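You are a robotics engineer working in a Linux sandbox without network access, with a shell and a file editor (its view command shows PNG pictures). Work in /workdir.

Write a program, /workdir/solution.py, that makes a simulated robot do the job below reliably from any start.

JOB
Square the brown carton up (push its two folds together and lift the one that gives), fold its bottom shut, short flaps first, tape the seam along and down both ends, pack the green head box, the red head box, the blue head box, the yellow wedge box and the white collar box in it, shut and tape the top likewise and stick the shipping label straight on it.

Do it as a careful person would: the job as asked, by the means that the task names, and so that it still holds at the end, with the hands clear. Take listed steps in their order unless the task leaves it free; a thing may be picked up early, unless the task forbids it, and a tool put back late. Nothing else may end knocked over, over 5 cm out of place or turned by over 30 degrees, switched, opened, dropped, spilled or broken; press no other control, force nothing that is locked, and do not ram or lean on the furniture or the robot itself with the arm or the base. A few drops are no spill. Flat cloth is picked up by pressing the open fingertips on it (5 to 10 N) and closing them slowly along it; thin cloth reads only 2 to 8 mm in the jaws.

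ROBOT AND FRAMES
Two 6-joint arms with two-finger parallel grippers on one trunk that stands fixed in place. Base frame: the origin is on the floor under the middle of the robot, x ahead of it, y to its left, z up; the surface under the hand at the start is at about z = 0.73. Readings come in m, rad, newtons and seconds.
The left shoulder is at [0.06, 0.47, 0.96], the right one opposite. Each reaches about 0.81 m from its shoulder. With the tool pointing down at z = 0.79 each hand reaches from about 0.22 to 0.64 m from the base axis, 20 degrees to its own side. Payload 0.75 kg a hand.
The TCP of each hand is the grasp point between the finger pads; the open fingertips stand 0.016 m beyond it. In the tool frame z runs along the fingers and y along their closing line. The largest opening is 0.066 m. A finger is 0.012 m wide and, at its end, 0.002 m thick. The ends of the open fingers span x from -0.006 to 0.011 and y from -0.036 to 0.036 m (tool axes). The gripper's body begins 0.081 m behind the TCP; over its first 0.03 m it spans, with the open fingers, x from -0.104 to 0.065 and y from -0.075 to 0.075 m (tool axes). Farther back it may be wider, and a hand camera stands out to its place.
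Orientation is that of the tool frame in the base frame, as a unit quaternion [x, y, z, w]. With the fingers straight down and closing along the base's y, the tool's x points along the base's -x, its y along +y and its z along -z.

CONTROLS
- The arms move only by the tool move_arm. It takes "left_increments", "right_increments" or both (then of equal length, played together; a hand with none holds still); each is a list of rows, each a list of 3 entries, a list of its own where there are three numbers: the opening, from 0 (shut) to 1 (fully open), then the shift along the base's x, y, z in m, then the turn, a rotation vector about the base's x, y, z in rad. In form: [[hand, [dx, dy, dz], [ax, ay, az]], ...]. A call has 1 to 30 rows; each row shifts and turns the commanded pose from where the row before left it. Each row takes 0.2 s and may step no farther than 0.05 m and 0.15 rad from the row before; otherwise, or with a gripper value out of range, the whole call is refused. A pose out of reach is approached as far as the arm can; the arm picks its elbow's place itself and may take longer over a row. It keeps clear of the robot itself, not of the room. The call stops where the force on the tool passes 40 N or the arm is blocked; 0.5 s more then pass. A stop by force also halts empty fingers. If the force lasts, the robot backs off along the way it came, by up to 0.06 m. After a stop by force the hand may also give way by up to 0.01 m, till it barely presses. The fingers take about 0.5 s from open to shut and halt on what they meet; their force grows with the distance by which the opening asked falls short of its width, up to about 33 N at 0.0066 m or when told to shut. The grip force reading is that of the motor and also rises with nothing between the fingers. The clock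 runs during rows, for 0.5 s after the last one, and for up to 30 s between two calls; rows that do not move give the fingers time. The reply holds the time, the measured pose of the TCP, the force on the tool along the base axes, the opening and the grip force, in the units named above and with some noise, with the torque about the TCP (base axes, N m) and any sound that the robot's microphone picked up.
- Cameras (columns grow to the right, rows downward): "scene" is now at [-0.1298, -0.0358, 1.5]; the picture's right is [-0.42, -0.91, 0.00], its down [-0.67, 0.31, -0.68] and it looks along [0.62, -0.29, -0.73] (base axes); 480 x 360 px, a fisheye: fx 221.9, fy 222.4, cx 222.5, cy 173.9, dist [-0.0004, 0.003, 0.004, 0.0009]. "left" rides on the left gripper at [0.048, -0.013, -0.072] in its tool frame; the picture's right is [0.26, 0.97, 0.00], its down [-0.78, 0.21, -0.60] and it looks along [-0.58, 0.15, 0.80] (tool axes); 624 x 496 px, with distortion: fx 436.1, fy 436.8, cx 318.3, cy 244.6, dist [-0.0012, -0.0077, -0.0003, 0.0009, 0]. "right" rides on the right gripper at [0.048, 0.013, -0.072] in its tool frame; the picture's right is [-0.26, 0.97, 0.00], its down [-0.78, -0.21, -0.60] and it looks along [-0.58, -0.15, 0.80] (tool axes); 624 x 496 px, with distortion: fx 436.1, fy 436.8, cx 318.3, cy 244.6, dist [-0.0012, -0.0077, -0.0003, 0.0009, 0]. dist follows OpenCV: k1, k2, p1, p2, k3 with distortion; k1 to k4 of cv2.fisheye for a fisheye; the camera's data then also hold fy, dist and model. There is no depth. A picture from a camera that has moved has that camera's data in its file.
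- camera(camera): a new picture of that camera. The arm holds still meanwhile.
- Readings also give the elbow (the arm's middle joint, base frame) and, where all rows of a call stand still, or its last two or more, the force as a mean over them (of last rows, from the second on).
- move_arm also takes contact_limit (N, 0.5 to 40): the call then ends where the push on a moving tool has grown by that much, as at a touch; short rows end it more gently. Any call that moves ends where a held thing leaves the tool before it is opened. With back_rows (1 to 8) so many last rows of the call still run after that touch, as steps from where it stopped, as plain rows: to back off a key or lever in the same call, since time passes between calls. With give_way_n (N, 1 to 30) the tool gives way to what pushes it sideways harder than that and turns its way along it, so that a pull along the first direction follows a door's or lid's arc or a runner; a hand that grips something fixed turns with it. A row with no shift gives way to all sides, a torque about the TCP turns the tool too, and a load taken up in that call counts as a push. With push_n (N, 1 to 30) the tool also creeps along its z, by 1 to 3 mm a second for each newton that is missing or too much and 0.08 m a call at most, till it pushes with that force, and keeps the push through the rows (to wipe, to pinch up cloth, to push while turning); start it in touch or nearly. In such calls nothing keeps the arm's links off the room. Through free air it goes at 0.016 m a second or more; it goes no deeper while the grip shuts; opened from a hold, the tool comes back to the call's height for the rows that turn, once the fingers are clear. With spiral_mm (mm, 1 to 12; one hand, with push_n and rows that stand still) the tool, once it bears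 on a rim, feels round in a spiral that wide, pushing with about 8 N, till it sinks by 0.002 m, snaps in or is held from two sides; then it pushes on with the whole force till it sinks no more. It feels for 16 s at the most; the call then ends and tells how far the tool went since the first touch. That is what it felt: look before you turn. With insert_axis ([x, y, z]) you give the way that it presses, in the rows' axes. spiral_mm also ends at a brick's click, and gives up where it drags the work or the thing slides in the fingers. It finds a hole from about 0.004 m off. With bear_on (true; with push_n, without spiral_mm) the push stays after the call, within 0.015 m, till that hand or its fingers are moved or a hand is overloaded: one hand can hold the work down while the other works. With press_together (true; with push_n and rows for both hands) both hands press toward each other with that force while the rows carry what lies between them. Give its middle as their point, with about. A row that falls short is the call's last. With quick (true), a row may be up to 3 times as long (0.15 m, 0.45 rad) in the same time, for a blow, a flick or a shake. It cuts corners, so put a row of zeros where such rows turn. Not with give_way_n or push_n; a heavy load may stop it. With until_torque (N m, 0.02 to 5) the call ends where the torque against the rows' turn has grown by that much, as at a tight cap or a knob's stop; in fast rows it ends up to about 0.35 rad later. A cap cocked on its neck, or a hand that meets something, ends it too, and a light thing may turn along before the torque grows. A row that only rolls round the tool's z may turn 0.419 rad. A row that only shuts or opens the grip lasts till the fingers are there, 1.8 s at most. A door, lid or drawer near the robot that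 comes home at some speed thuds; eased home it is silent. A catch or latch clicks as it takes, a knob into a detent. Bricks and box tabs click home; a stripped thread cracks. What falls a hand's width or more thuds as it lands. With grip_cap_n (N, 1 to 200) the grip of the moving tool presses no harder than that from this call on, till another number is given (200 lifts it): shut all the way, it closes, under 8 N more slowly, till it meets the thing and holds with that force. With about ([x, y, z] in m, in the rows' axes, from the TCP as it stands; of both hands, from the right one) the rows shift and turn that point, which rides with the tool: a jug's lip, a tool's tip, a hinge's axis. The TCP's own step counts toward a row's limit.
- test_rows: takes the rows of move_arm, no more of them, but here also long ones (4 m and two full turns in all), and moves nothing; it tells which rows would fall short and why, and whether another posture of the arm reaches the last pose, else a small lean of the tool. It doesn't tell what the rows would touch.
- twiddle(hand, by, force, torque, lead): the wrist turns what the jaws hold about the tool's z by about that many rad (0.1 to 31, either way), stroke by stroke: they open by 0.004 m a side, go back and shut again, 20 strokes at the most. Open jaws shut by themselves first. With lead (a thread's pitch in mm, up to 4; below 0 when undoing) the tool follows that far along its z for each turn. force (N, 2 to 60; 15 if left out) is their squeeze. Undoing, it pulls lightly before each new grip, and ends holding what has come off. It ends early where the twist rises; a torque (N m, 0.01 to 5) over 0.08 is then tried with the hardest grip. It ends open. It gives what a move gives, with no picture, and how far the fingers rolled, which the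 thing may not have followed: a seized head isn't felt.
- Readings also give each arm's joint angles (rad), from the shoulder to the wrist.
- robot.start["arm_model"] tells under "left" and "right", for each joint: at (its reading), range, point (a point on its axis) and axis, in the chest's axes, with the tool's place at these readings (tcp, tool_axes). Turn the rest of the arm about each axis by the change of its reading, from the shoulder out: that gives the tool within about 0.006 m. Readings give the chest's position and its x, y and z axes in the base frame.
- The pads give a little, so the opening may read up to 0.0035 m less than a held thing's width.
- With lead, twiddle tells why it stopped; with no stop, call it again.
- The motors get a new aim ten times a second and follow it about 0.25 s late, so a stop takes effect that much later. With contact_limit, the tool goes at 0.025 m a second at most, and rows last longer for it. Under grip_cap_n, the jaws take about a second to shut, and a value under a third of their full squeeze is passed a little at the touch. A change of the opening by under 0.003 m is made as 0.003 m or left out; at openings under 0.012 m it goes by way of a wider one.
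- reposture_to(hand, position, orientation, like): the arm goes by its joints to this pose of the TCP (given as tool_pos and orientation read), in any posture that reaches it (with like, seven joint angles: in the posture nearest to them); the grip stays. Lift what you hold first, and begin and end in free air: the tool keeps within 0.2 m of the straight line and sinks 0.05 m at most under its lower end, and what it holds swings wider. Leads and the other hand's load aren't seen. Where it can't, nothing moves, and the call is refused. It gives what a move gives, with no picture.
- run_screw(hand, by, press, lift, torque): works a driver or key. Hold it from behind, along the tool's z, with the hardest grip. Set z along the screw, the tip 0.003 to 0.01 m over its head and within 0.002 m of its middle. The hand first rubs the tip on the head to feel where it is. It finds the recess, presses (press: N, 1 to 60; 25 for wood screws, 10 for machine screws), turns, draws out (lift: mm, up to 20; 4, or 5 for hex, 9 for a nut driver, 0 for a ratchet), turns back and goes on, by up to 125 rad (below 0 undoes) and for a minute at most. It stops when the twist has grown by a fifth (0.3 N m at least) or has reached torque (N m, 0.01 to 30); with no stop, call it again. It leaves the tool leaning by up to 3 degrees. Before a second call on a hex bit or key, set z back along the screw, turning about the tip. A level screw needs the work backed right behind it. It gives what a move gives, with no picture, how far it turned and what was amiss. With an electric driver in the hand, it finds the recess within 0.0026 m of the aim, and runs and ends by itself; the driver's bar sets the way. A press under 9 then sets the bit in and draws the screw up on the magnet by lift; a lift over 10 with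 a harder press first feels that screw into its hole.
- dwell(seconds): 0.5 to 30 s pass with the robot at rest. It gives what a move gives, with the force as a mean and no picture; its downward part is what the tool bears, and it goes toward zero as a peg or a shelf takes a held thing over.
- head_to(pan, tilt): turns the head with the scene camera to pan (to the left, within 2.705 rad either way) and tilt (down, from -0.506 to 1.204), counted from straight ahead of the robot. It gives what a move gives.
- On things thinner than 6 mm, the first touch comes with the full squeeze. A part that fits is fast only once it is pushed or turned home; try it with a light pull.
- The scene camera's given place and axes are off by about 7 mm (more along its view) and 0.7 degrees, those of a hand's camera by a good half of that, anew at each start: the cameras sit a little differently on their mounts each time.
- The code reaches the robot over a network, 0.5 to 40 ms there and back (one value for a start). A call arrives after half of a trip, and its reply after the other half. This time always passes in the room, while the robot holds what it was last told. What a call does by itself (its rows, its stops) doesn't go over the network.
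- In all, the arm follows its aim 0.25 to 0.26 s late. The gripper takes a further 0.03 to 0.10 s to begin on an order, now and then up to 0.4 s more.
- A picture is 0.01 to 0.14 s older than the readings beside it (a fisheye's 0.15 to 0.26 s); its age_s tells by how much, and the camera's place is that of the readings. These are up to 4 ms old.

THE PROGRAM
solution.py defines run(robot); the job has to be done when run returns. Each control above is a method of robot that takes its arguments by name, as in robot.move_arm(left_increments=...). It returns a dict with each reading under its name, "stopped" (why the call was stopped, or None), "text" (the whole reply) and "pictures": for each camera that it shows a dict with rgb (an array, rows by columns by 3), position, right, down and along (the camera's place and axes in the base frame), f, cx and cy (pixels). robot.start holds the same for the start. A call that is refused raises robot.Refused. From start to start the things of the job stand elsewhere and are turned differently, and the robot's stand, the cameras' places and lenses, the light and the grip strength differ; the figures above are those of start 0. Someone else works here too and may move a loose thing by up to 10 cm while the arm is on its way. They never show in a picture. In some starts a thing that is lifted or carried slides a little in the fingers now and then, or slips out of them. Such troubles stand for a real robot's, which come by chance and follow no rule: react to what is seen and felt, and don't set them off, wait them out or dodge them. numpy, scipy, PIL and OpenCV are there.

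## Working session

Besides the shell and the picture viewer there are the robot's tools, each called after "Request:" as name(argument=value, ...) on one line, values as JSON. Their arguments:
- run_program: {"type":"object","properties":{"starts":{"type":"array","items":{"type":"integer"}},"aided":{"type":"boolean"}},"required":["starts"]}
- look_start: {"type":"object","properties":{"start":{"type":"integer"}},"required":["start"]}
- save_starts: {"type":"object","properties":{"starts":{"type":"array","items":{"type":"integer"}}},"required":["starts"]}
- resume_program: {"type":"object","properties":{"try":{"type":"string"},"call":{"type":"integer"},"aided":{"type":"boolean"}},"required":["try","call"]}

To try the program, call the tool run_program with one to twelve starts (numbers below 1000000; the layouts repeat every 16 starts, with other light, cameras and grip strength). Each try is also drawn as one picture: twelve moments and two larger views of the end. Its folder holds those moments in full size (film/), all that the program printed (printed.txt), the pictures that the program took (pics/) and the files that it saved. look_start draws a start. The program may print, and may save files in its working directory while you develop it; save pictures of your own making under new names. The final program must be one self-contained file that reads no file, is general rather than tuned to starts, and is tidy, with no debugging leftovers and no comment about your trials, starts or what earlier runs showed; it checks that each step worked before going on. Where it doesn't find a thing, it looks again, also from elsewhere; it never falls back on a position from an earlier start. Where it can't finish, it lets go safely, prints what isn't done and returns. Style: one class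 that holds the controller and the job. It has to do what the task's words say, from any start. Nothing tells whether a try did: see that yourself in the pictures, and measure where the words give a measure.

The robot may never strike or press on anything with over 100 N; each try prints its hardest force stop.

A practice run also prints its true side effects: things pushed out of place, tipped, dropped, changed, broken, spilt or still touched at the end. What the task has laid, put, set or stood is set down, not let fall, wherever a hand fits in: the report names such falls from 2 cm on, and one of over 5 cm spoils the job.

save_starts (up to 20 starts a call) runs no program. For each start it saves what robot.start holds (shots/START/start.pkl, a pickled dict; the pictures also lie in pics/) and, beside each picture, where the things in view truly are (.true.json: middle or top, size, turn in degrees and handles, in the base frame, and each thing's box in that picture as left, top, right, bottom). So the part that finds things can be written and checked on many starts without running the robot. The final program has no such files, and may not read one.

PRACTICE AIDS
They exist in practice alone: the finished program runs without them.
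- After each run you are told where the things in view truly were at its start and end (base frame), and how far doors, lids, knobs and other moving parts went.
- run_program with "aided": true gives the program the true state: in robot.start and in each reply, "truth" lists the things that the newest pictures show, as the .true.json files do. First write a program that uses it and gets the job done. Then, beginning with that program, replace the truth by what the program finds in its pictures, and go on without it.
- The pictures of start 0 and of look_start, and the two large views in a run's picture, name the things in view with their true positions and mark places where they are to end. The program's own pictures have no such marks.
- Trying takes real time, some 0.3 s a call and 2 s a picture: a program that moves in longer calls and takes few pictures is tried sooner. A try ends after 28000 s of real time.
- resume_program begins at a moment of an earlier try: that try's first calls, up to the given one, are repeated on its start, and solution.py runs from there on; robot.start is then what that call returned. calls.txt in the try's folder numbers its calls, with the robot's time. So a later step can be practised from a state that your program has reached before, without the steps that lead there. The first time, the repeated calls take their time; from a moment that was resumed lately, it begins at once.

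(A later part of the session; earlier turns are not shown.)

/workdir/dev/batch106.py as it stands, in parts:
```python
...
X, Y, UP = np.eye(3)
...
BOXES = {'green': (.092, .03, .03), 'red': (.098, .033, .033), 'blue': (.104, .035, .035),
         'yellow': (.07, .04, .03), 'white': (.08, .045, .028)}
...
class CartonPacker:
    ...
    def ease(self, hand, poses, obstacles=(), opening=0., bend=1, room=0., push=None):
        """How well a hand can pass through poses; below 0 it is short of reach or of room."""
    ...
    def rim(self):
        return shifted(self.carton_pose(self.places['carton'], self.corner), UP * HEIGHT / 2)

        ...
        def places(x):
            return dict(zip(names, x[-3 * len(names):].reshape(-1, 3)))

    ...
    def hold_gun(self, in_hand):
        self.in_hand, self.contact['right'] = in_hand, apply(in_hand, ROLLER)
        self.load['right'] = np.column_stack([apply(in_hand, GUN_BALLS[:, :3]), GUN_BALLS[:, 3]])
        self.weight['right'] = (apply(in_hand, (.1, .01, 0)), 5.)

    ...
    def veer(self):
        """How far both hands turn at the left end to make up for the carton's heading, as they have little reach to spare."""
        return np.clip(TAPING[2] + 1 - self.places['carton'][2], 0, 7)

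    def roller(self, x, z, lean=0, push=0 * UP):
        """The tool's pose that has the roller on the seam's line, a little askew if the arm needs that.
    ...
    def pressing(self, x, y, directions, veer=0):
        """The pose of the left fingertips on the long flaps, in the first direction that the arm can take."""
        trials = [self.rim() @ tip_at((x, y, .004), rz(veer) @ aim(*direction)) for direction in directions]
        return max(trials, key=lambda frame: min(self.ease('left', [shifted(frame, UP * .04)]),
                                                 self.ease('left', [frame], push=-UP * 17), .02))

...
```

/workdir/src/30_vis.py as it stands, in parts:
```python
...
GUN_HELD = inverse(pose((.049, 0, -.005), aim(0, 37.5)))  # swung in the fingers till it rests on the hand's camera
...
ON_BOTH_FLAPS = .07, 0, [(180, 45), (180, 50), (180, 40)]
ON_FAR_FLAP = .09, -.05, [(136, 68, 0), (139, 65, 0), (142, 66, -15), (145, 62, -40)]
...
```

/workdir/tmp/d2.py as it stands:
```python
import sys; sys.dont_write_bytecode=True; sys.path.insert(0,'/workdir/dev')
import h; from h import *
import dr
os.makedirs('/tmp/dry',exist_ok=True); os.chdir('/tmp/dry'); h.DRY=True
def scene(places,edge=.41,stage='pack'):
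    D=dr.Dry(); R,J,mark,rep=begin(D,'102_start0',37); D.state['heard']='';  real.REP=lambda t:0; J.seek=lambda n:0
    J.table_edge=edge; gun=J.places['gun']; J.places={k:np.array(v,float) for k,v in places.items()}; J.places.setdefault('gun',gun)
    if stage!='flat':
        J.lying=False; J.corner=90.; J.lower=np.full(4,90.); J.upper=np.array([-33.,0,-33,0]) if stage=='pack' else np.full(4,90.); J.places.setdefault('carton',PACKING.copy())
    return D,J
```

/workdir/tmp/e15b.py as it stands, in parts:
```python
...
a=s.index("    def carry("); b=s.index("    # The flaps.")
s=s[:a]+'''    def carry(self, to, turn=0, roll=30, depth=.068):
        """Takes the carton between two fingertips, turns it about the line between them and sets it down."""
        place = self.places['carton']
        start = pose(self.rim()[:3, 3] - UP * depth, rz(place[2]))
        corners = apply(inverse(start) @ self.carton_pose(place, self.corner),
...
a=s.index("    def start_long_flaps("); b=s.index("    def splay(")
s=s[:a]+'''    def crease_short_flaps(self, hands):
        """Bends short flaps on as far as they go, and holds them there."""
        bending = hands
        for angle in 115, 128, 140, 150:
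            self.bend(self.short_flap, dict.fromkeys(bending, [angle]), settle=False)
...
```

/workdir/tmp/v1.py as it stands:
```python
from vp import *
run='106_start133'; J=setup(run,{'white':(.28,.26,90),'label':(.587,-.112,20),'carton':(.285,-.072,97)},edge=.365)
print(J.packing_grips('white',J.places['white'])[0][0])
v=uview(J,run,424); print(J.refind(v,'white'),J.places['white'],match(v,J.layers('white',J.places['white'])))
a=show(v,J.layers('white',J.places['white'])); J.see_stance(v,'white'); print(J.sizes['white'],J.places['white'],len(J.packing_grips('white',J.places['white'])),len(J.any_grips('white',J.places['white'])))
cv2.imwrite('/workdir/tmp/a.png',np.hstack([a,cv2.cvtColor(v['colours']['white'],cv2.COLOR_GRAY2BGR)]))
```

```bash
cd /workdir; sed -n 1,235p src/30_vis.py; cd tmp; python3 v1.py
```

```text
# Vision. A view is a picture with its camera's data; a layer is a colour's name with the parts that have it.

def project(view, camera, points):
    c, d = apply(inverse(camera), points), view['dist']
    if view['model'] == 'fisheye':
        r = np.hypot(c[:, 0], c[:, 1]) + 1e-12
        t = np.arctan2(r, c[:, 2])
        xy = c[:, :2] * (t * (1 + d[0] * t ** 2 + d[1] * t ** 4 + d[2] * t ** 6 + d[3] * t ** 8) / r)[:, None]
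    else:
        u, v = (c[:, :2] / np.maximum(c[:, 2:], 1e-3)).T
        r2 = np.minimum(u * u + v * v, 2.)
        k = 1 + d[0] * r2 + d[1] * r2 ** 2 + d[4] * r2 ** 3
        bend = np.clip([2 * d[2] * u * v + d[3] * (r2 + 2 * u * u), d[2] * (r2 + 2 * v * v) + 2 * d[3] * u * v], -.1, .1)
        xy = np.column_stack([u * k, v * k]) + bend.T
    return xy * view['focal'] + view['middle']


def sample(image, pixels):
    return map_coordinates(image, [pixels[..., 1], pixels[..., 0]], output=np.float32, order=1)


def disc(radius):
    return cv2.getStructuringElement(cv2.MORPH_ELLIPSE, (2 * radius + 1,) * 2)


def chroma(view):
    """Logarithms of red over blue, of green over both, and of the brightness."""
    r, g, b = np.log(cv2.GaussianBlur(view['rgb'], (0, 0), .8) + 4).transpose(2, 0, 1)
    return np.array([r - b, g - (r + b) / 2, np.maximum(np.maximum(r, g), b)])


def table_grid(step, height):
    x, y = np.mgrid[.15:.72:step, -.9:.48:step]
    return np.dstack([x, y, np.full(x.shape, height)])


def mat_colour(views):
    """The chroma of the mat, which is the bluest large patch on the table."""
    found = []
    for view in views:
        pixels = project(view, view['pose'], table_grid(.005, TABLE)[10:-20, 45:-31].reshape(-1, 3))
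        found.append(np.column_stack([sample(channel, pixels) for channel in chroma(view)]))
    found = np.vstack(found)
    found = found[found[:, 2] > np.percentile(found[found[:, 2] > 0, 2], 75) - .8]
    mat = np.percentile(found, 15, axis=0)
    for _ in range(5):
        mat = np.median(found[np.abs(found[:, 0] - mat[0]) < .08], axis=0)
    return mat


def left_edge(view, mat):
    """How far the table reaches to the left."""
    grid = table_grid(.005, TABLE)[30:90]
    pixels = project(view, view['pose'], grid.reshape(-1, 3))
    warm, green, bright = (sample(channel, pixels).reshape(grid.shape[:2]) for channel in chroma(view) - mat[:, None, None])
    on_top = cv2.morphologyEx(np.uint8((np.abs(warm) < .12) & (np.abs(green) < .1) & (bright > -.8)), cv2.MORPH_OPEN, disc(2))
    return np.percentile((grid[..., 1] * on_top).max(1), 40)


def colour_maps(view, mat):
    """For each colour, how surely each pixel has it, from 0 to 255."""
    warm, green, bright = chroma(view) - mat[:, None, None].astype(np.float32)
    yellowish = green - np.maximum(.16, .28 * warm - .15)
    reddish = -green - .1 * warm - .03
    neutral = ((warm - .15) / .15, (.55 - warm) / .15, (.15 - np.abs(green)) / .1)
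    tests = {'brown': ((warm - .58) / .3, -reddish / .1, -yellowish / .1),
             'tape': ((warm - 1.1) / .2, -reddish / .1, -yellowish / .1),
             'yellow': ((warm - .8) / .4, yellowish / .1),
             'red': ((warm - .65) / .4, reddish / .15),
             'green': ((green - .25) / .25, (.65 - warm) / .2),
             'blue': ((-.2 - warm) / .2,),
             'plain': ((warm - .1) / .15, *neutral[1:]),
             'white': (*neutral, (bright + .45) / .3),
             'paper': (*neutral, (bright - .2) / .3),
             'grey': ((warm - .1) / .15, *neutral[1:], (np.abs(bright + .1) - .3) / .2),
             'dark': ((warm + .1) / .1, (1. - warm) / .2, (.2 - np.abs(green)) / .1, (-.65 - bright) / .2)}
    maps = {name: np.uint8(255.5 * np.clip(.5 + np.minimum.reduce(terms), 0, 1)) for name, terms in tests.items()}
    for name in (*BOXES, 'paper'):  # closes the gaps that the lettering leaves
        maps[name] = cv2.morphologyEx(maps[name], cv2.MORPH_CLOSE, disc(4))
    maps['gun'] = cv2.add(maps['red'], maps['brown'])
    return maps


def contours(view, camera, parts, step):
    """Each part's outline as a polygon whose points lie at a share of the way between two numbered corners."""
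    found, first = [], 0
    for part in parts:
        local = apply(inverse(camera), part)
        if local[:, 2].min() > .02:
            ring = cv2.convexHull((local[:, :2] / local[:, 2:]).astype(np.float32), returnPoints=False).ravel()
            after = np.roll(ring, -1)
            counts = np.maximum(1, np.linalg.norm(part[ring] - part[after], axis=1) / step).astype(int)
            a, b, n = np.repeat(ring, counts), np.repeat(after, counts), np.repeat(counts, counts)
            share = (np.arange(len(n)) - np.repeat(np.cumsum(counts) - counts, counts)) / n
            polygon = project(view, camera, part[a] + share[:, None] * (part[b] - part[a]))
            found.append((polygon, a + first, b + first, share + .5 / n))
        first += len(part)
    return found


def paint(view, outlines):
    mask = np.zeros(view['rgb'].shape[:2], np.uint8)
    for polygon, *_ in outlines:
        cv2.fillConvexPoly(mask, np.round(np.clip(polygon, -9000, 9000) * 16).astype(np.int32), 1, shift=4)
    return mask


def hidden(view, parts, rim=0):
    """The view with the pixels that show these parts, and a rim round them, to be ignored."""
    mask = cv2.dilate(paint(view, contours(view, view['pose'], parts, .06)), disc(rim))
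    return {**view, 'blind': np.maximum(view['blind'], mask)}


def cover(view, layers):
    """How many pixels of the layers have their colour, how many can be seen, and how many of it lie just outside."""
    inside = seen = outside = 0.
    for colour, parts in layers:
        mask = paint(view, contours(view, view['pose'], parts, .06))
        x, y, w, h = cv2.boundingRect(mask)
        window = np.s_[max(y - 8, 0):y + h + 8, max(x - 8, 0):x + w + 8]
        mask, clear = mask[window], 1 - view['blind'][window]
        found = view['colours'][colour][window] * clear / 255
        inside += (found * mask).sum()
        seen += (clear * mask).sum()
        outside += (found * (cv2.dilate(mask, disc(6)) - mask)).sum()
    return inside, seen, outside


def match(view, layers):
    """The layers' agreement with the view, from 0 to 1."""
    inside, seen, outside = cover(view, layers)
    return inside / (seen + outside + 30)


def worth(views, layers):
    """A score that is highest for the layers that cover most of their colour and least else."""
    return sum(2.3 * inside - seen for inside, seen, _ in (cover(view, layers) for view in views))


def search(views, model, start, spans, rounds=4):
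    """Scans one parameter after the other for the layers that are worth most."""
    x = np.array(start, float)
    for scale in .55 ** np.arange(rounds):
        for step in np.diag(spans)[np.nonzero(spans)]:
            x = max((x + step * scale * k / 3 for k in (0, 1, -1, 2, -2, 3, -3)), key=lambda x: worth(views, model(x)))
    return x


def find_edges(view, camera, layers, reach):
    """Where the layers' outlines are seen: two corners, the share between them, the pixel and the normal."""
    found, first = [(np.zeros(0, int), np.zeros(0, int), np.zeros(0), np.zeros((0, 2)), np.zeros((0, 2)))], 0
    along = np.arange(-reach - 4., reach + 5.)
    for colour, parts in layers:
        outlines = contours(view, camera, parts, .006)
        first, base = first + sum(map(len, parts)), first
        if not outlines:
            continue
        mask = paint(view, outlines).astype(np.float32)
        pixel, a, b, share = (np.concatenate(column) for column in zip(*outlines))
        run = np.vstack([np.roll(polygon, -1, 0) - polygon for polygon, *_ in outlines])
        pixel, normal = pixel + run / 2, run[:, ::-1] * [1, -1] / (np.linalg.norm(run, axis=1)[:, None] + 1e-9)
        keep = np.nonzero((sample(mask, pixel - 3 * normal) > .9) & (sample(mask, pixel + 3 * normal) < .1))[0]
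        line = pixel[keep, None] + normal[keep, None] * along[:, None]
        level, clear = sample(view['colours'][colour], line) / 255, sample(1 - view['blind'], line) > .9
        windows = [np.lib.stride_tricks.sliding_window_view(v, 9, axis=1) for v in (level, clear)]
        drop = windows[0] @ np.array([1, 1, 1, 1, 0, -1, -1, -1, -1]) / 4 * windows[1].all(2)
        best = (drop * (1 - .3 * np.abs(along[4:-4]) / reach)).argmax(1)
        sure = drop[np.arange(len(keep)), best] > .45
        keep, best = keep[sure], best[sure]
        line = pixel[keep, None] + normal[keep, None] * (along[best + 4, None] + np.arange(-3, 4))[..., None]
        rgb = np.dstack([sample(view['rgb'][..., c], line) for c in range(3)])
        contrast = rgb[:, :1] - rgb[:, -1:]
        filled = np.clip(((rgb - rgb[:, -1:]) * contrast).sum(2) / ((contrast ** 2).sum(2) + 1), 0, 1).sum(1)
        found.append((a[keep] + base, b[keep] + base, share[keep],
                      line[:, 3] + normal[keep] * (filled - 3.5)[:, None], normal[keep]))
    return [np.concatenate(column) for column in zip(*found)]


def fit(views, model, start, spread, reaches=(12, 7, 4, 3), cameras=None):
    """Fits the outlines of model(x) to the edges in the views; cameras(x) gives their poses if these are sought too.

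    Returns the parameters, their uncertainty and the number of edge points that agree in each view.
    """
    def poses(x):
        return cameras(x) if cameras else [view['pose'] for view in views]

    def misses(x):
        corners = np.vstack([part for _, parts in model(x) for part in parts])
        return [((project(view, camera, corners[a] + share[:, None] * (corners[b] - corners[a])) - pixel) * normal).sum(1)
                for view, camera, (a, b, share, pixel, normal) in zip(views, poses(x), edges)]

    x, spread = np.array(start, float), np.array(spread, float)
    for reach in reaches:
        edges = [find_edges(view, camera, model(x), reach) for view, camera in zip(views, poses(x))]
        miss = np.concatenate(misses(x))
        slope = np.column_stack([(np.concatenate(misses(x + step * 1e-3)) - miss) * 1e3 for step in np.diag(spread)])
        scale, step = max(reach / 3, 1.), np.zeros(len(x))
        for _ in range(6):
            weight = 1 / (1 + ((miss + slope @ step) / scale) ** 2) ** 2 / (2 * scale) ** 2
            certainty = slope.T @ (slope * weight[:, None]) + np.eye(len(x))
            step = -np.linalg.solve(certainty, slope.T @ (weight * miss) + (x - start) / spread)
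        x += step * spread
    return x, np.sqrt(np.diag(np.linalg.inv(certainty))) * spread, [int((np.abs(m) < 1.5).sum()) for m in misses(x)]


def blobs(view, colour, height, inner, outer, count):
    """Places on the table where a disc is most of that colour and a ring round it least."""
    grid = table_grid(.004, height)
    pixels = project(view, view['pose'], grid.reshape(-1, 3))
    top = sample(view['colours'][colour] * (1 - view['blind']), pixels).reshape(grid.shape[:2]) / 255
    radius = np.hypot(*np.mgrid[-outer - .016:outer + .018:.004, -outer - .016:outer + .018:.004])
    core, ring = radius < inner, np.abs(radius - outer - .008) < .008
    score = cv2.filter2D(top, -1, core / core.sum() - ring / ring.sum())
    for _ in range(count):
        best = np.unravel_index(score.argmax(), score.shape)
        if score[best] < .2:
            return
        yield grid[best][:2]
        score[np.linalg.norm(grid - grid[best], axis=2) < outer] = 0


def camera_pose(view, offsets, mount):
    frame = view['read']
    if 'joints' in view:
        frame = forward(view['camera'], view['joints'] + offsets) @ frame
    return nudged(frame, mount)


def require(condition, failure):
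    if not condition:
        raise RuntimeError(failure)


left
True [ 0.271  0.282 93.057] 0.8361922
#stance white 1.11 0.84 (0.08, 0.028, 0.045)
(0.08, 0.045, 0.028) [ 0.271  0.282 93.057] 2 64
```

View /workdir/tmp/a.png

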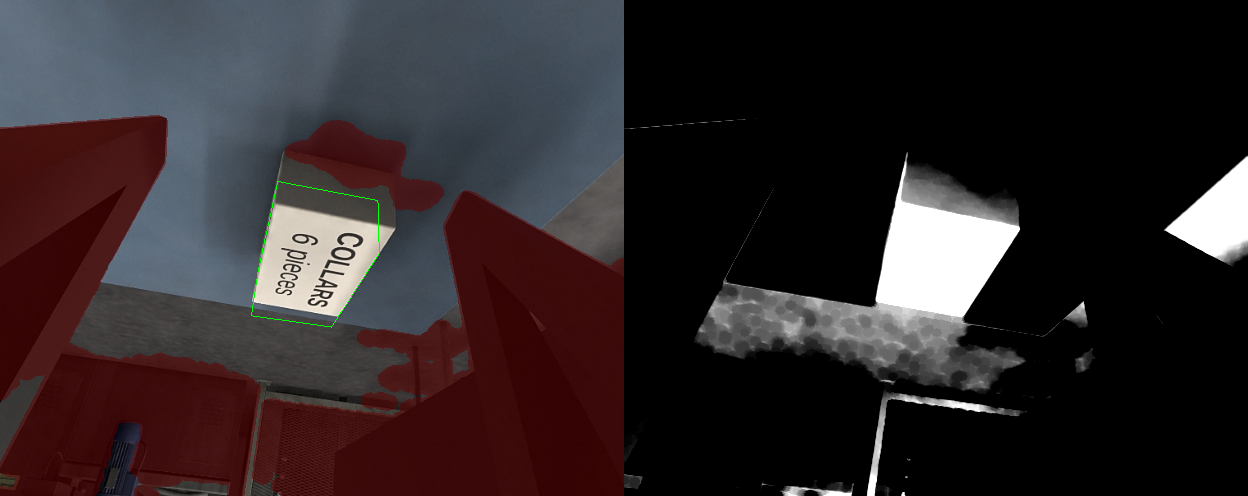

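```bash
cd /workdir; cat runs/106_start128/printed.txt; ls runs/106_start128/pics | grep png | awk -F_ '$1>380' | tr '\n' ' '
```

```text
Trouble with packing the yellow box: the left hand was stopped on its way (stopped in row 7 (left hand): the held thing left the tool; the commanded pose is now the measured one)
Trouble with packing the yellow box: a move was cut short (stopped in row 1 (left hand): the force on the tool passed its limit at 44 N (the readings are from after the stop); the commanded pose is now the measured one)
Trouble with packing the yellow box: the yellow box could not be picked up
Trouble with packing the yellow box: a move was cut short (left hand out of reach, approached as far as the arm can)
Trouble with packing the yellow box: a move was cut short (left hand out of reach, approached as far as the arm can)
Not done: packing the yellow box, packing the white box, folding the top shut, taping the top, sticking the label on, putting the tape gun back
393_left.png 395_left.png 408_scene.png 411_scene.png 413_scene.png 414_left.png 416_left.png 417_scene.png 419_scene.png 421_left.png 429_left.png 431_left.png 441_scene.png 444_scene.png 446_scene.png 447_left.png 449_left.png 451_left.png 453_left.png 455_left.png 467_left.png 469_left.png 481_left.png 483_left.png 486_scene.png 488_scene.png 490_scene.png 491_left.png 493_left.png 495_left.png 497_left.png 499_left.png 504_scene.png 507_scene.png 509_scene.png 510_left.png 515_scene.png 
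```

```bash
cd /workdir; python3 - <<'E'
import cv2,glob,numpy as np
o=[]
for n in (395,419,421,429,431,446,449,451,453,455,467,469,481,483,490,493,495,499,509,515):
    p=glob.glob(f'runs/106_start128/pics/{n:03d}_*.png')[0]; im=cv2.imread(p)
    im=im[60:260,20:280] if 'scene' in p else im[::-1,::-1]
    im=cv2.resize(im,(340,265),interpolation=cv2.INTER_AREA); im=np.clip(im*min(2.2,max(1,235/np.percentile(im,99))),0,255).astype(np.uint8); cv2.putText(im,str(n),(3,14),0,.5,(0,255,255)); o.append(im)
cv2.imwrite('tmp/a.png',np.vstack([np.hstack(o[i:i+5]) for i in range(0,20,5)]))
E
```

```text
(no output)
```

View /workdir/tmp/a.png

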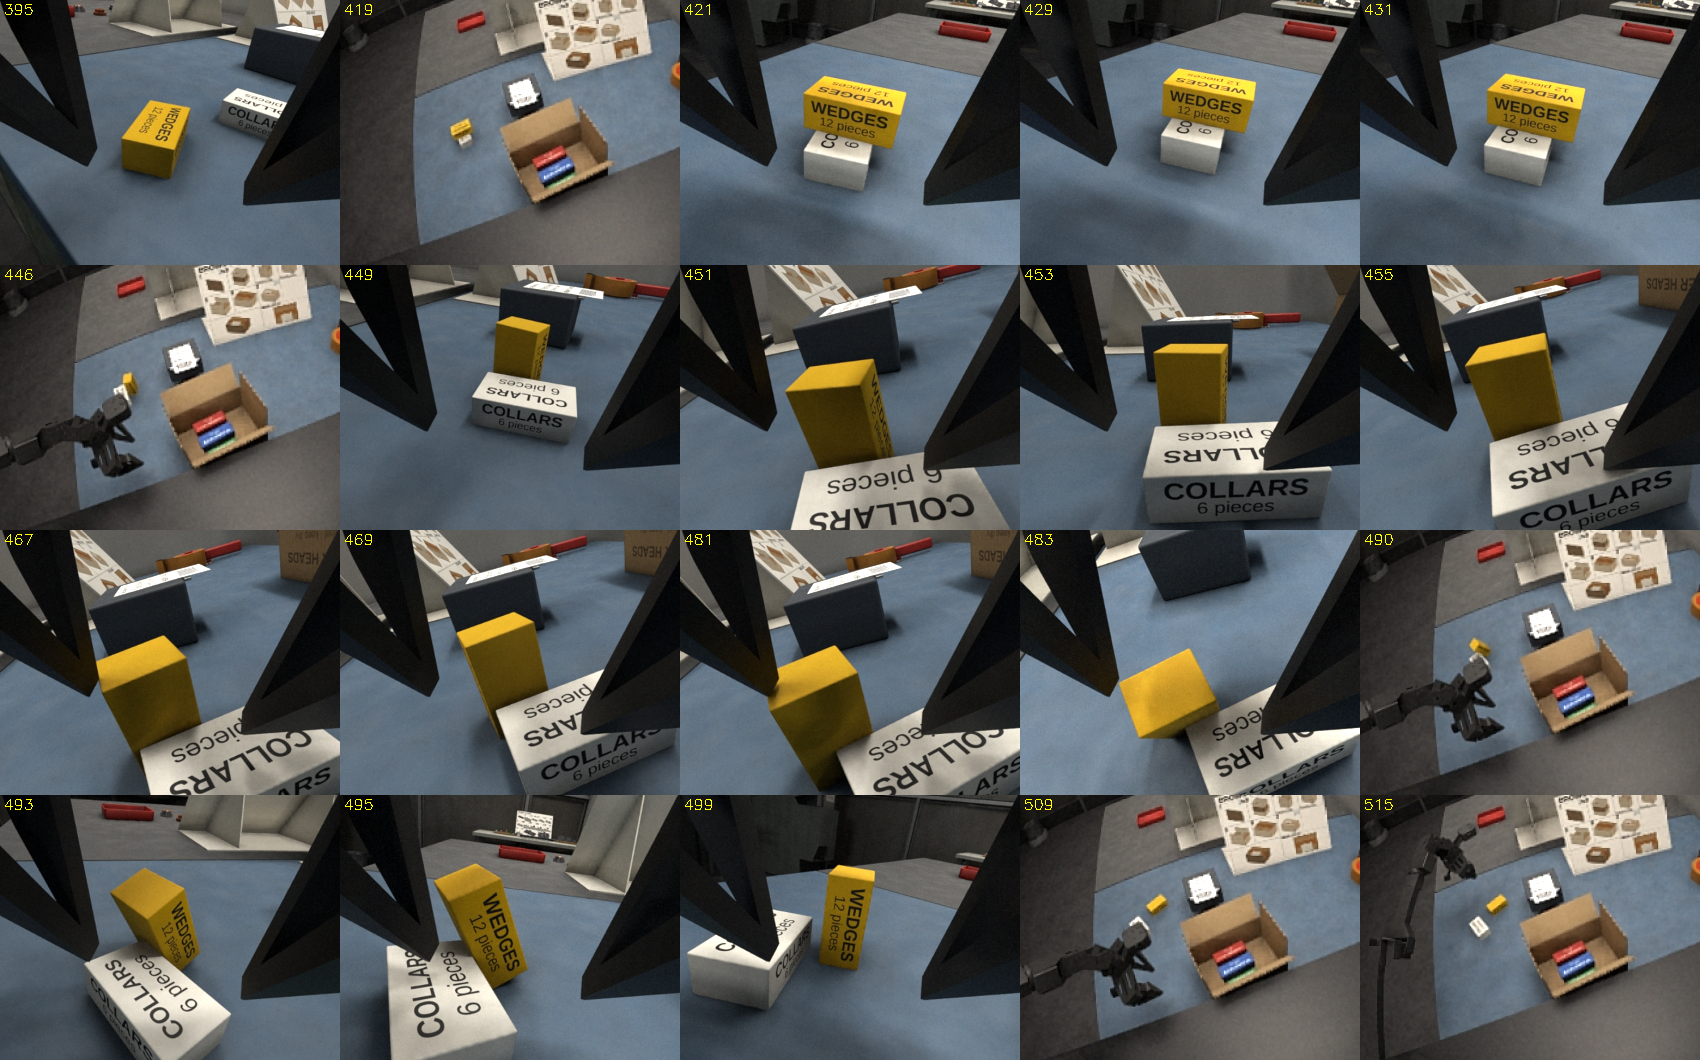

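```bash
cd /workdir/tmp; grep -n "nudge\|swing(" ../src/*.py | grep -v nudged; grep -n "def box_layers" -A6 ../src/10_geom.py ../src/30_vis.py ../src/20_kin.py; cat > d6.py <<'E'
from d2 import *
D,J=scene({'label':(.587,-.112,20)},stage='top'); J.packed=list(BOXES); J.hold_gun(GUN_HELD)
def te(p):
    J.places['carton']=np.array(p,float); al=J.rim()[:3,0]
    st=[((-.155,.045,-8),0*UP),((-.144,-.045,-8),0*UP),((-.126,-.039,-6),al*13),((-.084,.016,2),-UP*13),((-.01,.016,6),-UP*8),((.108,.016,0),-UP*8),((.133,.01,-38),0*UP),((.127,-.029,-57),-al*11),((.15,-.042,-45),0*UP)]
    e=[J.ease('right',[J.roller(*s,f)],push=f) for s,f in st]
    e+=[J.ease('left',[fr],push=-UP*17) for fr in (J.pressing(*ON_BOTH_FLAPS),J.pressing(*ON_FAR_FLAP,J.veer()))]
    return min(e),int(np.argmin(e))
for h in (94,98,103,107,110,113):
    print('h',h)
    for x in (.275,.285,.297,.31,.325):
        print(x,' '.join('%6.2f/%-2d'%te((x,y,h)) for y in (-.27,-.255,-.24,-.23,-.218,-.205,-.19)))
E
python3 d6.py
```

```text
../src/75_flaps.py:53:    def nudge(self, to):
../src/75_flaps.py:75:        print('#nudge', hand, axes[:, 2].round(2), len(track))
../src/75_flaps.py:87:    def swing(self, to):
../src/90_label.py:38:            self.nudge(trials[min(best + 1, len(trials) - 1)])
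../src/95_job.py:56:                self.nudge(TAPING)
../src/95_job.py:58:                self.swing(TAPING)
../src/10_geom.py:180:def box_layers(name, size, place, floor=TABLE):
../src/10_geom.py-181-    return [(name, placed(flat(place, floor), [slab(size, UP * size[2] / 2)]))]
h 94
0.275   0.01/10   0.03/10   0.05/10   0.02/10   0.04/7    0.06/7   -0.24/7 
0.285  -0.03/10   0.05/10   0.05/10   0.05/10   0.04/7    0.05/7   -0.25/7 
0.297  -0.08/10   0.00/10   0.07/10   0.05/10   0.02/7    0.04/10  -0.26/7 
0.31  -0.20/10  -0.05/10   0.03/10   0.07/10   0.06/10   0.04/7   -0.30/7 
0.325  -1.00/10  -0.14/10  -0.04/10   0.01/10   0.06/10   0.02/7   -0.38/7 
h 98
0.275   0.04/10   0.06/10   0.06/10   0.10/10   0.09/9    0.03/7    0.02/7 
0.285   0.06/10   0.04/10   0.03/10   0.07/10   0.10/9    0.03/7    0.02/7 
0.297   0.02/10   0.04/10   0.06/10   0.03/10   0.08/10   0.02/7    0.02/7 
0.31  -0.03/10   0.04/10   0.05/10   0.05/10   0.04/10   0.01/7    0.01/7 
0.325  -0.10/10  -0.01/10   0.06/10   0.04/10   0.05/10   0.03/10   0.00/7 
h 103
0.275   0.04/1    0.04/10   0.09/9    0.07/9    0.04/9    0.11/7    0.10/7 
0.285   0.04/1    0.06/2    0.07/10   0.08/9    0.05/9    0.11/7    0.10/7 
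0.297   0.04/0    0.02/1    0.03/10   0.07/10   0.07/9    0.04/9    0.10/7 
0.31   0.01/1    0.01/2    0.02/2    0.03/10   0.07/10   0.06/9    0.03/9 
0.325  -0.04/10   0.02/2    0.02/2    0.01/2    0.02/10   0.07/10   0.06/9 
h 107
0.275   0.02/2    0.02/2    0.03/2    0.05/9    0.02/9    0.14/9    0.08/7 
0.285   0.02/1    0.01/0    0.04/2    0.03/2    0.03/9    0.12/2    0.09/7 
0.297  -0.02/2    0.03/0    0.01/1    0.03/2    0.03/2    0.07/2    0.09/7 
0.31  -0.06/2   -0.01/2    0.03/1    0.02/1    0.02/1    0.03/9    0.08/2 
0.325  -0.09/1   -0.05/2    0.01/2    0.04/1    0.03/1    0.03/1    0.04/2 
h 110
0.275  -0.02/1    0.02/0    0.04/2    0.02/2    0.02/2    0.06/2    0.10/9 
0.285  -0.03/1   -0.01/2    0.01/1    0.04/2    0.03/2    0.02/2    0.08/2 
0.297  -0.04/1   -0.05/2    0.01/2    0.02/1    0.02/1    0.02/1    0.03/2 
0.31  -0.04/1   -0.07/1   -0.03/2    0.00/2    0.04/1    0.03/1    0.04/1 
0.325  -0.04/1   -0.10/1   -0.07/2   -0.03/2    0.01/2    0.03/9    0.05/1 
h 113
0.275  -0.06/8   -0.05/8   -0.04/8   -0.04/8   -0.03/8   -0.02/8   -0.01/8 
0.285   0.03/2   -0.05/1   -0.04/2   -0.00/2    0.02/1    0.02/1    0.02/1 
0.297   0.03/1   -0.05/1   -0.08/2   -0.04/2    0.00/2    0.03/1    0.04/1 
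0.31   0.02/1   -0.05/1   -0.09/1   -0.08/2   -0.03/2    0.01/2    0.01/2 
0.325   0.02/1   -0.05/1   -0.11/1   -0.11/2   -0.07/2   -0.03/2    0.02/1 
```

```bash
cd /workdir; cat dev/x.py; cat dev/stub.py; sed -n 1,80p dev/h.py; grep -h "MARK\|mark" runs/103_start0/printed.txt | tail -22; ls runs | head -80 | tr '\n' ' '
```

```text
from h import *
import h
def run(robot):
    if 'Dry' in str(robot):
        R,J,mark,rep=begin(robot,'090_start0',53); J.see_packed=lambda *a:True; J.see_label=lambda s:(1,np.zeros(3)); real.match=lambda *a:0
        J.table_edge=.41; J.places['carton']=SQUARING.copy(); J.push_folds(); J.overbend(); J.corner=90; J.work(3); return
    h.STOP=99
    R,J,mark,rep=auto(robot)
    try: J.work(3 if R.n else 0)
    except Enough: pass
    ends(J); J.park(); R.head_to(pan=2.5,tilt=-.4)
import sys; sys.dont_write_bytecode=True; sys.path.insert(0,'/workdir/dev')
def run(robot):
    import shutil,traceback; shutil.copy('/workdir/dev/x.py','x.py')
    import x
    try: x.run(robot)
    except BaseException as e: print('FAILED',repr(e)[:300],[f'{f.name}:{f.lineno}' for f in traceback.extract_tb(e.__traceback__)][1:])
    finally: print(' '*2600+'.')
"""development harness for the real program"""
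import pickle, os, time, glob, traceback, numpy as np, cv2
import warnings; warnings.filterwarnings("ignore")
import real; from real import *
import harness
from harness import load
np.set_printoptions(precision=3,suppress=True,linewidth=200)
NAMES={'green':'green head box','red':'red head box','blue':'blue head box','yellow':'yellow wedge box','white':'white collar box','label':'shipping label','carton':'brown carton','gun':'red tape gun'}
f=lambda v,k=1000:' '.join(f'{x*k:.0f}' for x in v)
LIMIT=1900; STOP=99
class Enough(BaseException): pass
class Rec(harness.Rec):
    def __getattr__(s,name):
        if name=='Refused': return s.r.Refused
        fn=getattr(s.r,name)
        def call(**kw):
            r=fn(**kw); s.n+=1
            if r.get('time_s',0)>LIMIT: print('FAILED time limit'); raise Enough()
            if 'truth' in r: s.truth=r['truth']
            pickle.dump((s.n,name,kw,r),s.f); s.f.flush()
            if r.get('stopped') and 'contact_limit' not in kw: print(f'   [{s.n}] stopped:',r['stopped'][:110])
            for k in r:
                if 'out of reach' in k: print(f'   [{s.n}]',k[:10],'SHORT',str(r[k])[:90])
            if r.get('heard'): print(f'   [{s.n}] heard',r['heard'])
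            return r
        return call
def true_place(R,k):
    t=R.T().get(NAMES[k])
    if t and k=='carton': print('   ',tcarton(R,R.J))
    if t: return np.r_[(t['handles'][0] if k=='gun' else t['centre'])[:2],t['yaw']+{'carton':180,'label':90}.get(k,0)]
def err(R,J,k):
    t=true_place(R,k); p=J.places.get(k)
    return '?' if t is None or p is None else f'{(p[0]-t[0])*1000:.0f},{(p[1]-t[1])*1000:.0f},{wrap(p[2]-t[2],180 if k in BOXES else 360):.0f}'
def tcarton(R,J):
    try: C,sh,fl=harness.true_carton(R)
    except Exception: return 'true?'
    x=C[:3,0]*np.sign(C[1,0]); hd=np.degrees(np.arctan2(x[1],x[0])); E=J.carton_pose(J.places['carton'],J.corner)
    up='b' if C[2,2]<0 else 't'; sh=90 if sh is None else sh
    tilt=np.degrees(np.arccos(min(1,np.abs(C[2,:3]).max())))
    return f"true({f(C[:3,3])} h{hd:.0f} c{sh:.0f} t{tilt:.0f}) {up}[{' '.join(f'{fl[w+up]:.0f}' if w+up in fl else '?' for w in ('brfl' if (C[:3,1]@rz(hd)[:,1])<0 else 'frbl'))}] err({f(E[:3,3]-C[:3,3])} h{J.places['carton'][2]-hd:.0f}) est c{J.corner:.0f} [{f(J.upper,1)}]"
def show(view,layers,gain=1.3):
    im=np.clip(view['rgb'][...,::-1]*gain,0,255).astype(np.uint8).copy(); im[view['blind']>0]//=2; im[...,2][view['blind']>0]+=50
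    for c,parts in layers:
        for poly,*_ in contours(view,view['pose'],parts,.02): cv2.polylines(im,[np.round(np.clip(poly,-9000,9000)*16).astype(np.int32)],True,(0,255,0),1,shift=4)
    return im
DRY=False
def begin(robot,run=None,n=None):
    R=Rec(robot); R.J=J=CartonPacker(R); t0=time.time()
    if run:
        p=sorted(glob.glob(f'/workdir/runs/{run}*/state_{n}.pkl'),key=len)[0]; J.__dict__.update(pickle.load(open(p,'rb'))); R.n=n
        if np.ndim(J.taped)==0: J.taped=np.full(6,bool(J.taped))
    def mark(name=''):
        pickle.dump({k:v for k,v in J.__dict__.items() if k!='robot' and not callable(v)},open(f'state_{R.n}.pkl','wb')); print(f'== {name} @{R.n} t={J.reply.get("time_s")} real={time.time()-t0:.0f}')
        if name.startswith(f'step {STOP} '): raise Enough()
    def rep(tag='',hands=HANDS):
        print(R.n,tag,*[f"{h[0].upper()}({f(apply(J.tool(h),TIP))}) e({f(-J.miss(h)[:3])}) F({f(J.reply[h+'_wrist_force'],1)}) w{J.width(h)*1000:.0f}" for h in hands],'|',gunrep(R,J) if len(J.load['right'])>9 else tcarton(R,J))
    see=J.see_carton
    def see_carton(*a,**k):
        m=see(*a,**k); print(R.n,'see',f'{m:.2f}',tcarton(R,J)); return m
    J.see_carton=see_carton
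    seeg=J.see_gun
    def see_gun(*a):
        m=seeg(*a); print(R.n,'see gun',gunrep(R,J),'in hand',f(difference(GUN_GRIP,inverse(J.in_hand))[:3]),f(difference(GUN_GRIP,inverse(J.in_hand))[3:],57.3)); return m
    J.see_gun=see_gun
    ref=J.refind
    def refind(view,name,**k):
        ok=ref(view,name,**k)
        if view['camera']!='scene' or not ok or name=='carton': print(R.n,'refind',name,view['camera'],ok,f(J.places[name][:2]),round(J.places[name][2]),'err',err(R,J,name))
        return ok
    J.refind=refind
    if DRY:
        robot.bind(J); J.see_stance=J.see_gun=J.see_carton=lambda *a,**k:1.; J.look=lambda c:None; J.refind=lambda v,n,**k:True
        def touch(hand,expected,*a,**k): J.glide({hand:expected}); return 0.
        J.touch=touch
    real.REP=rep; real.MARK=mark; real.TRACE=lambda e:print('   at',R.n,[f'{f.name}:{f.lineno}' for f in traceback.extract_tb(e.__traceback__)][1:])
    return R,J,mark,rep
def gunrep(R,J):
    try: G=harness.true_gun(R,J.tool('right')@J.in_hand)
    except Exception: G=None
    if G is None: return 'gun?'
002_start1 003_start0 004_start0 005_start0 006_start0 006_start12 007_start0 008_start0 009_start0 010_start0 011_start0 012_start0 013_start0 014_start0 015_start0 016_start0 017_start0 018_start0 019_start0 020_start0 021_start0 022_start0 023_start0 024_start0 025_start0 026_start0 027_start0 028_start0 029_start0 030_start0 031_start0 032_start0 033_start0 034_start0 035_start0 036_start0 037_start0 038_start0 039_start0 040_start0 041_start0 042_start0 043_start0 044_start0 045_start0 046_start0 047_start0 048_start0 049_start0 050_start0 051_start0 052_start0 053_start0 053_start1 053_start2 053_start3 054_start10 054_start11 054_start12 054_start13 054_start14 054_start15 054_start4 054_start5 054_start6 054_start7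 054_start8 054_start9 055_start1 055_start14 055_start4 055_start5 056_start1 056_start4 057_start4 058_start4 059_start4 060_start4 061_start1 062_start1 
```

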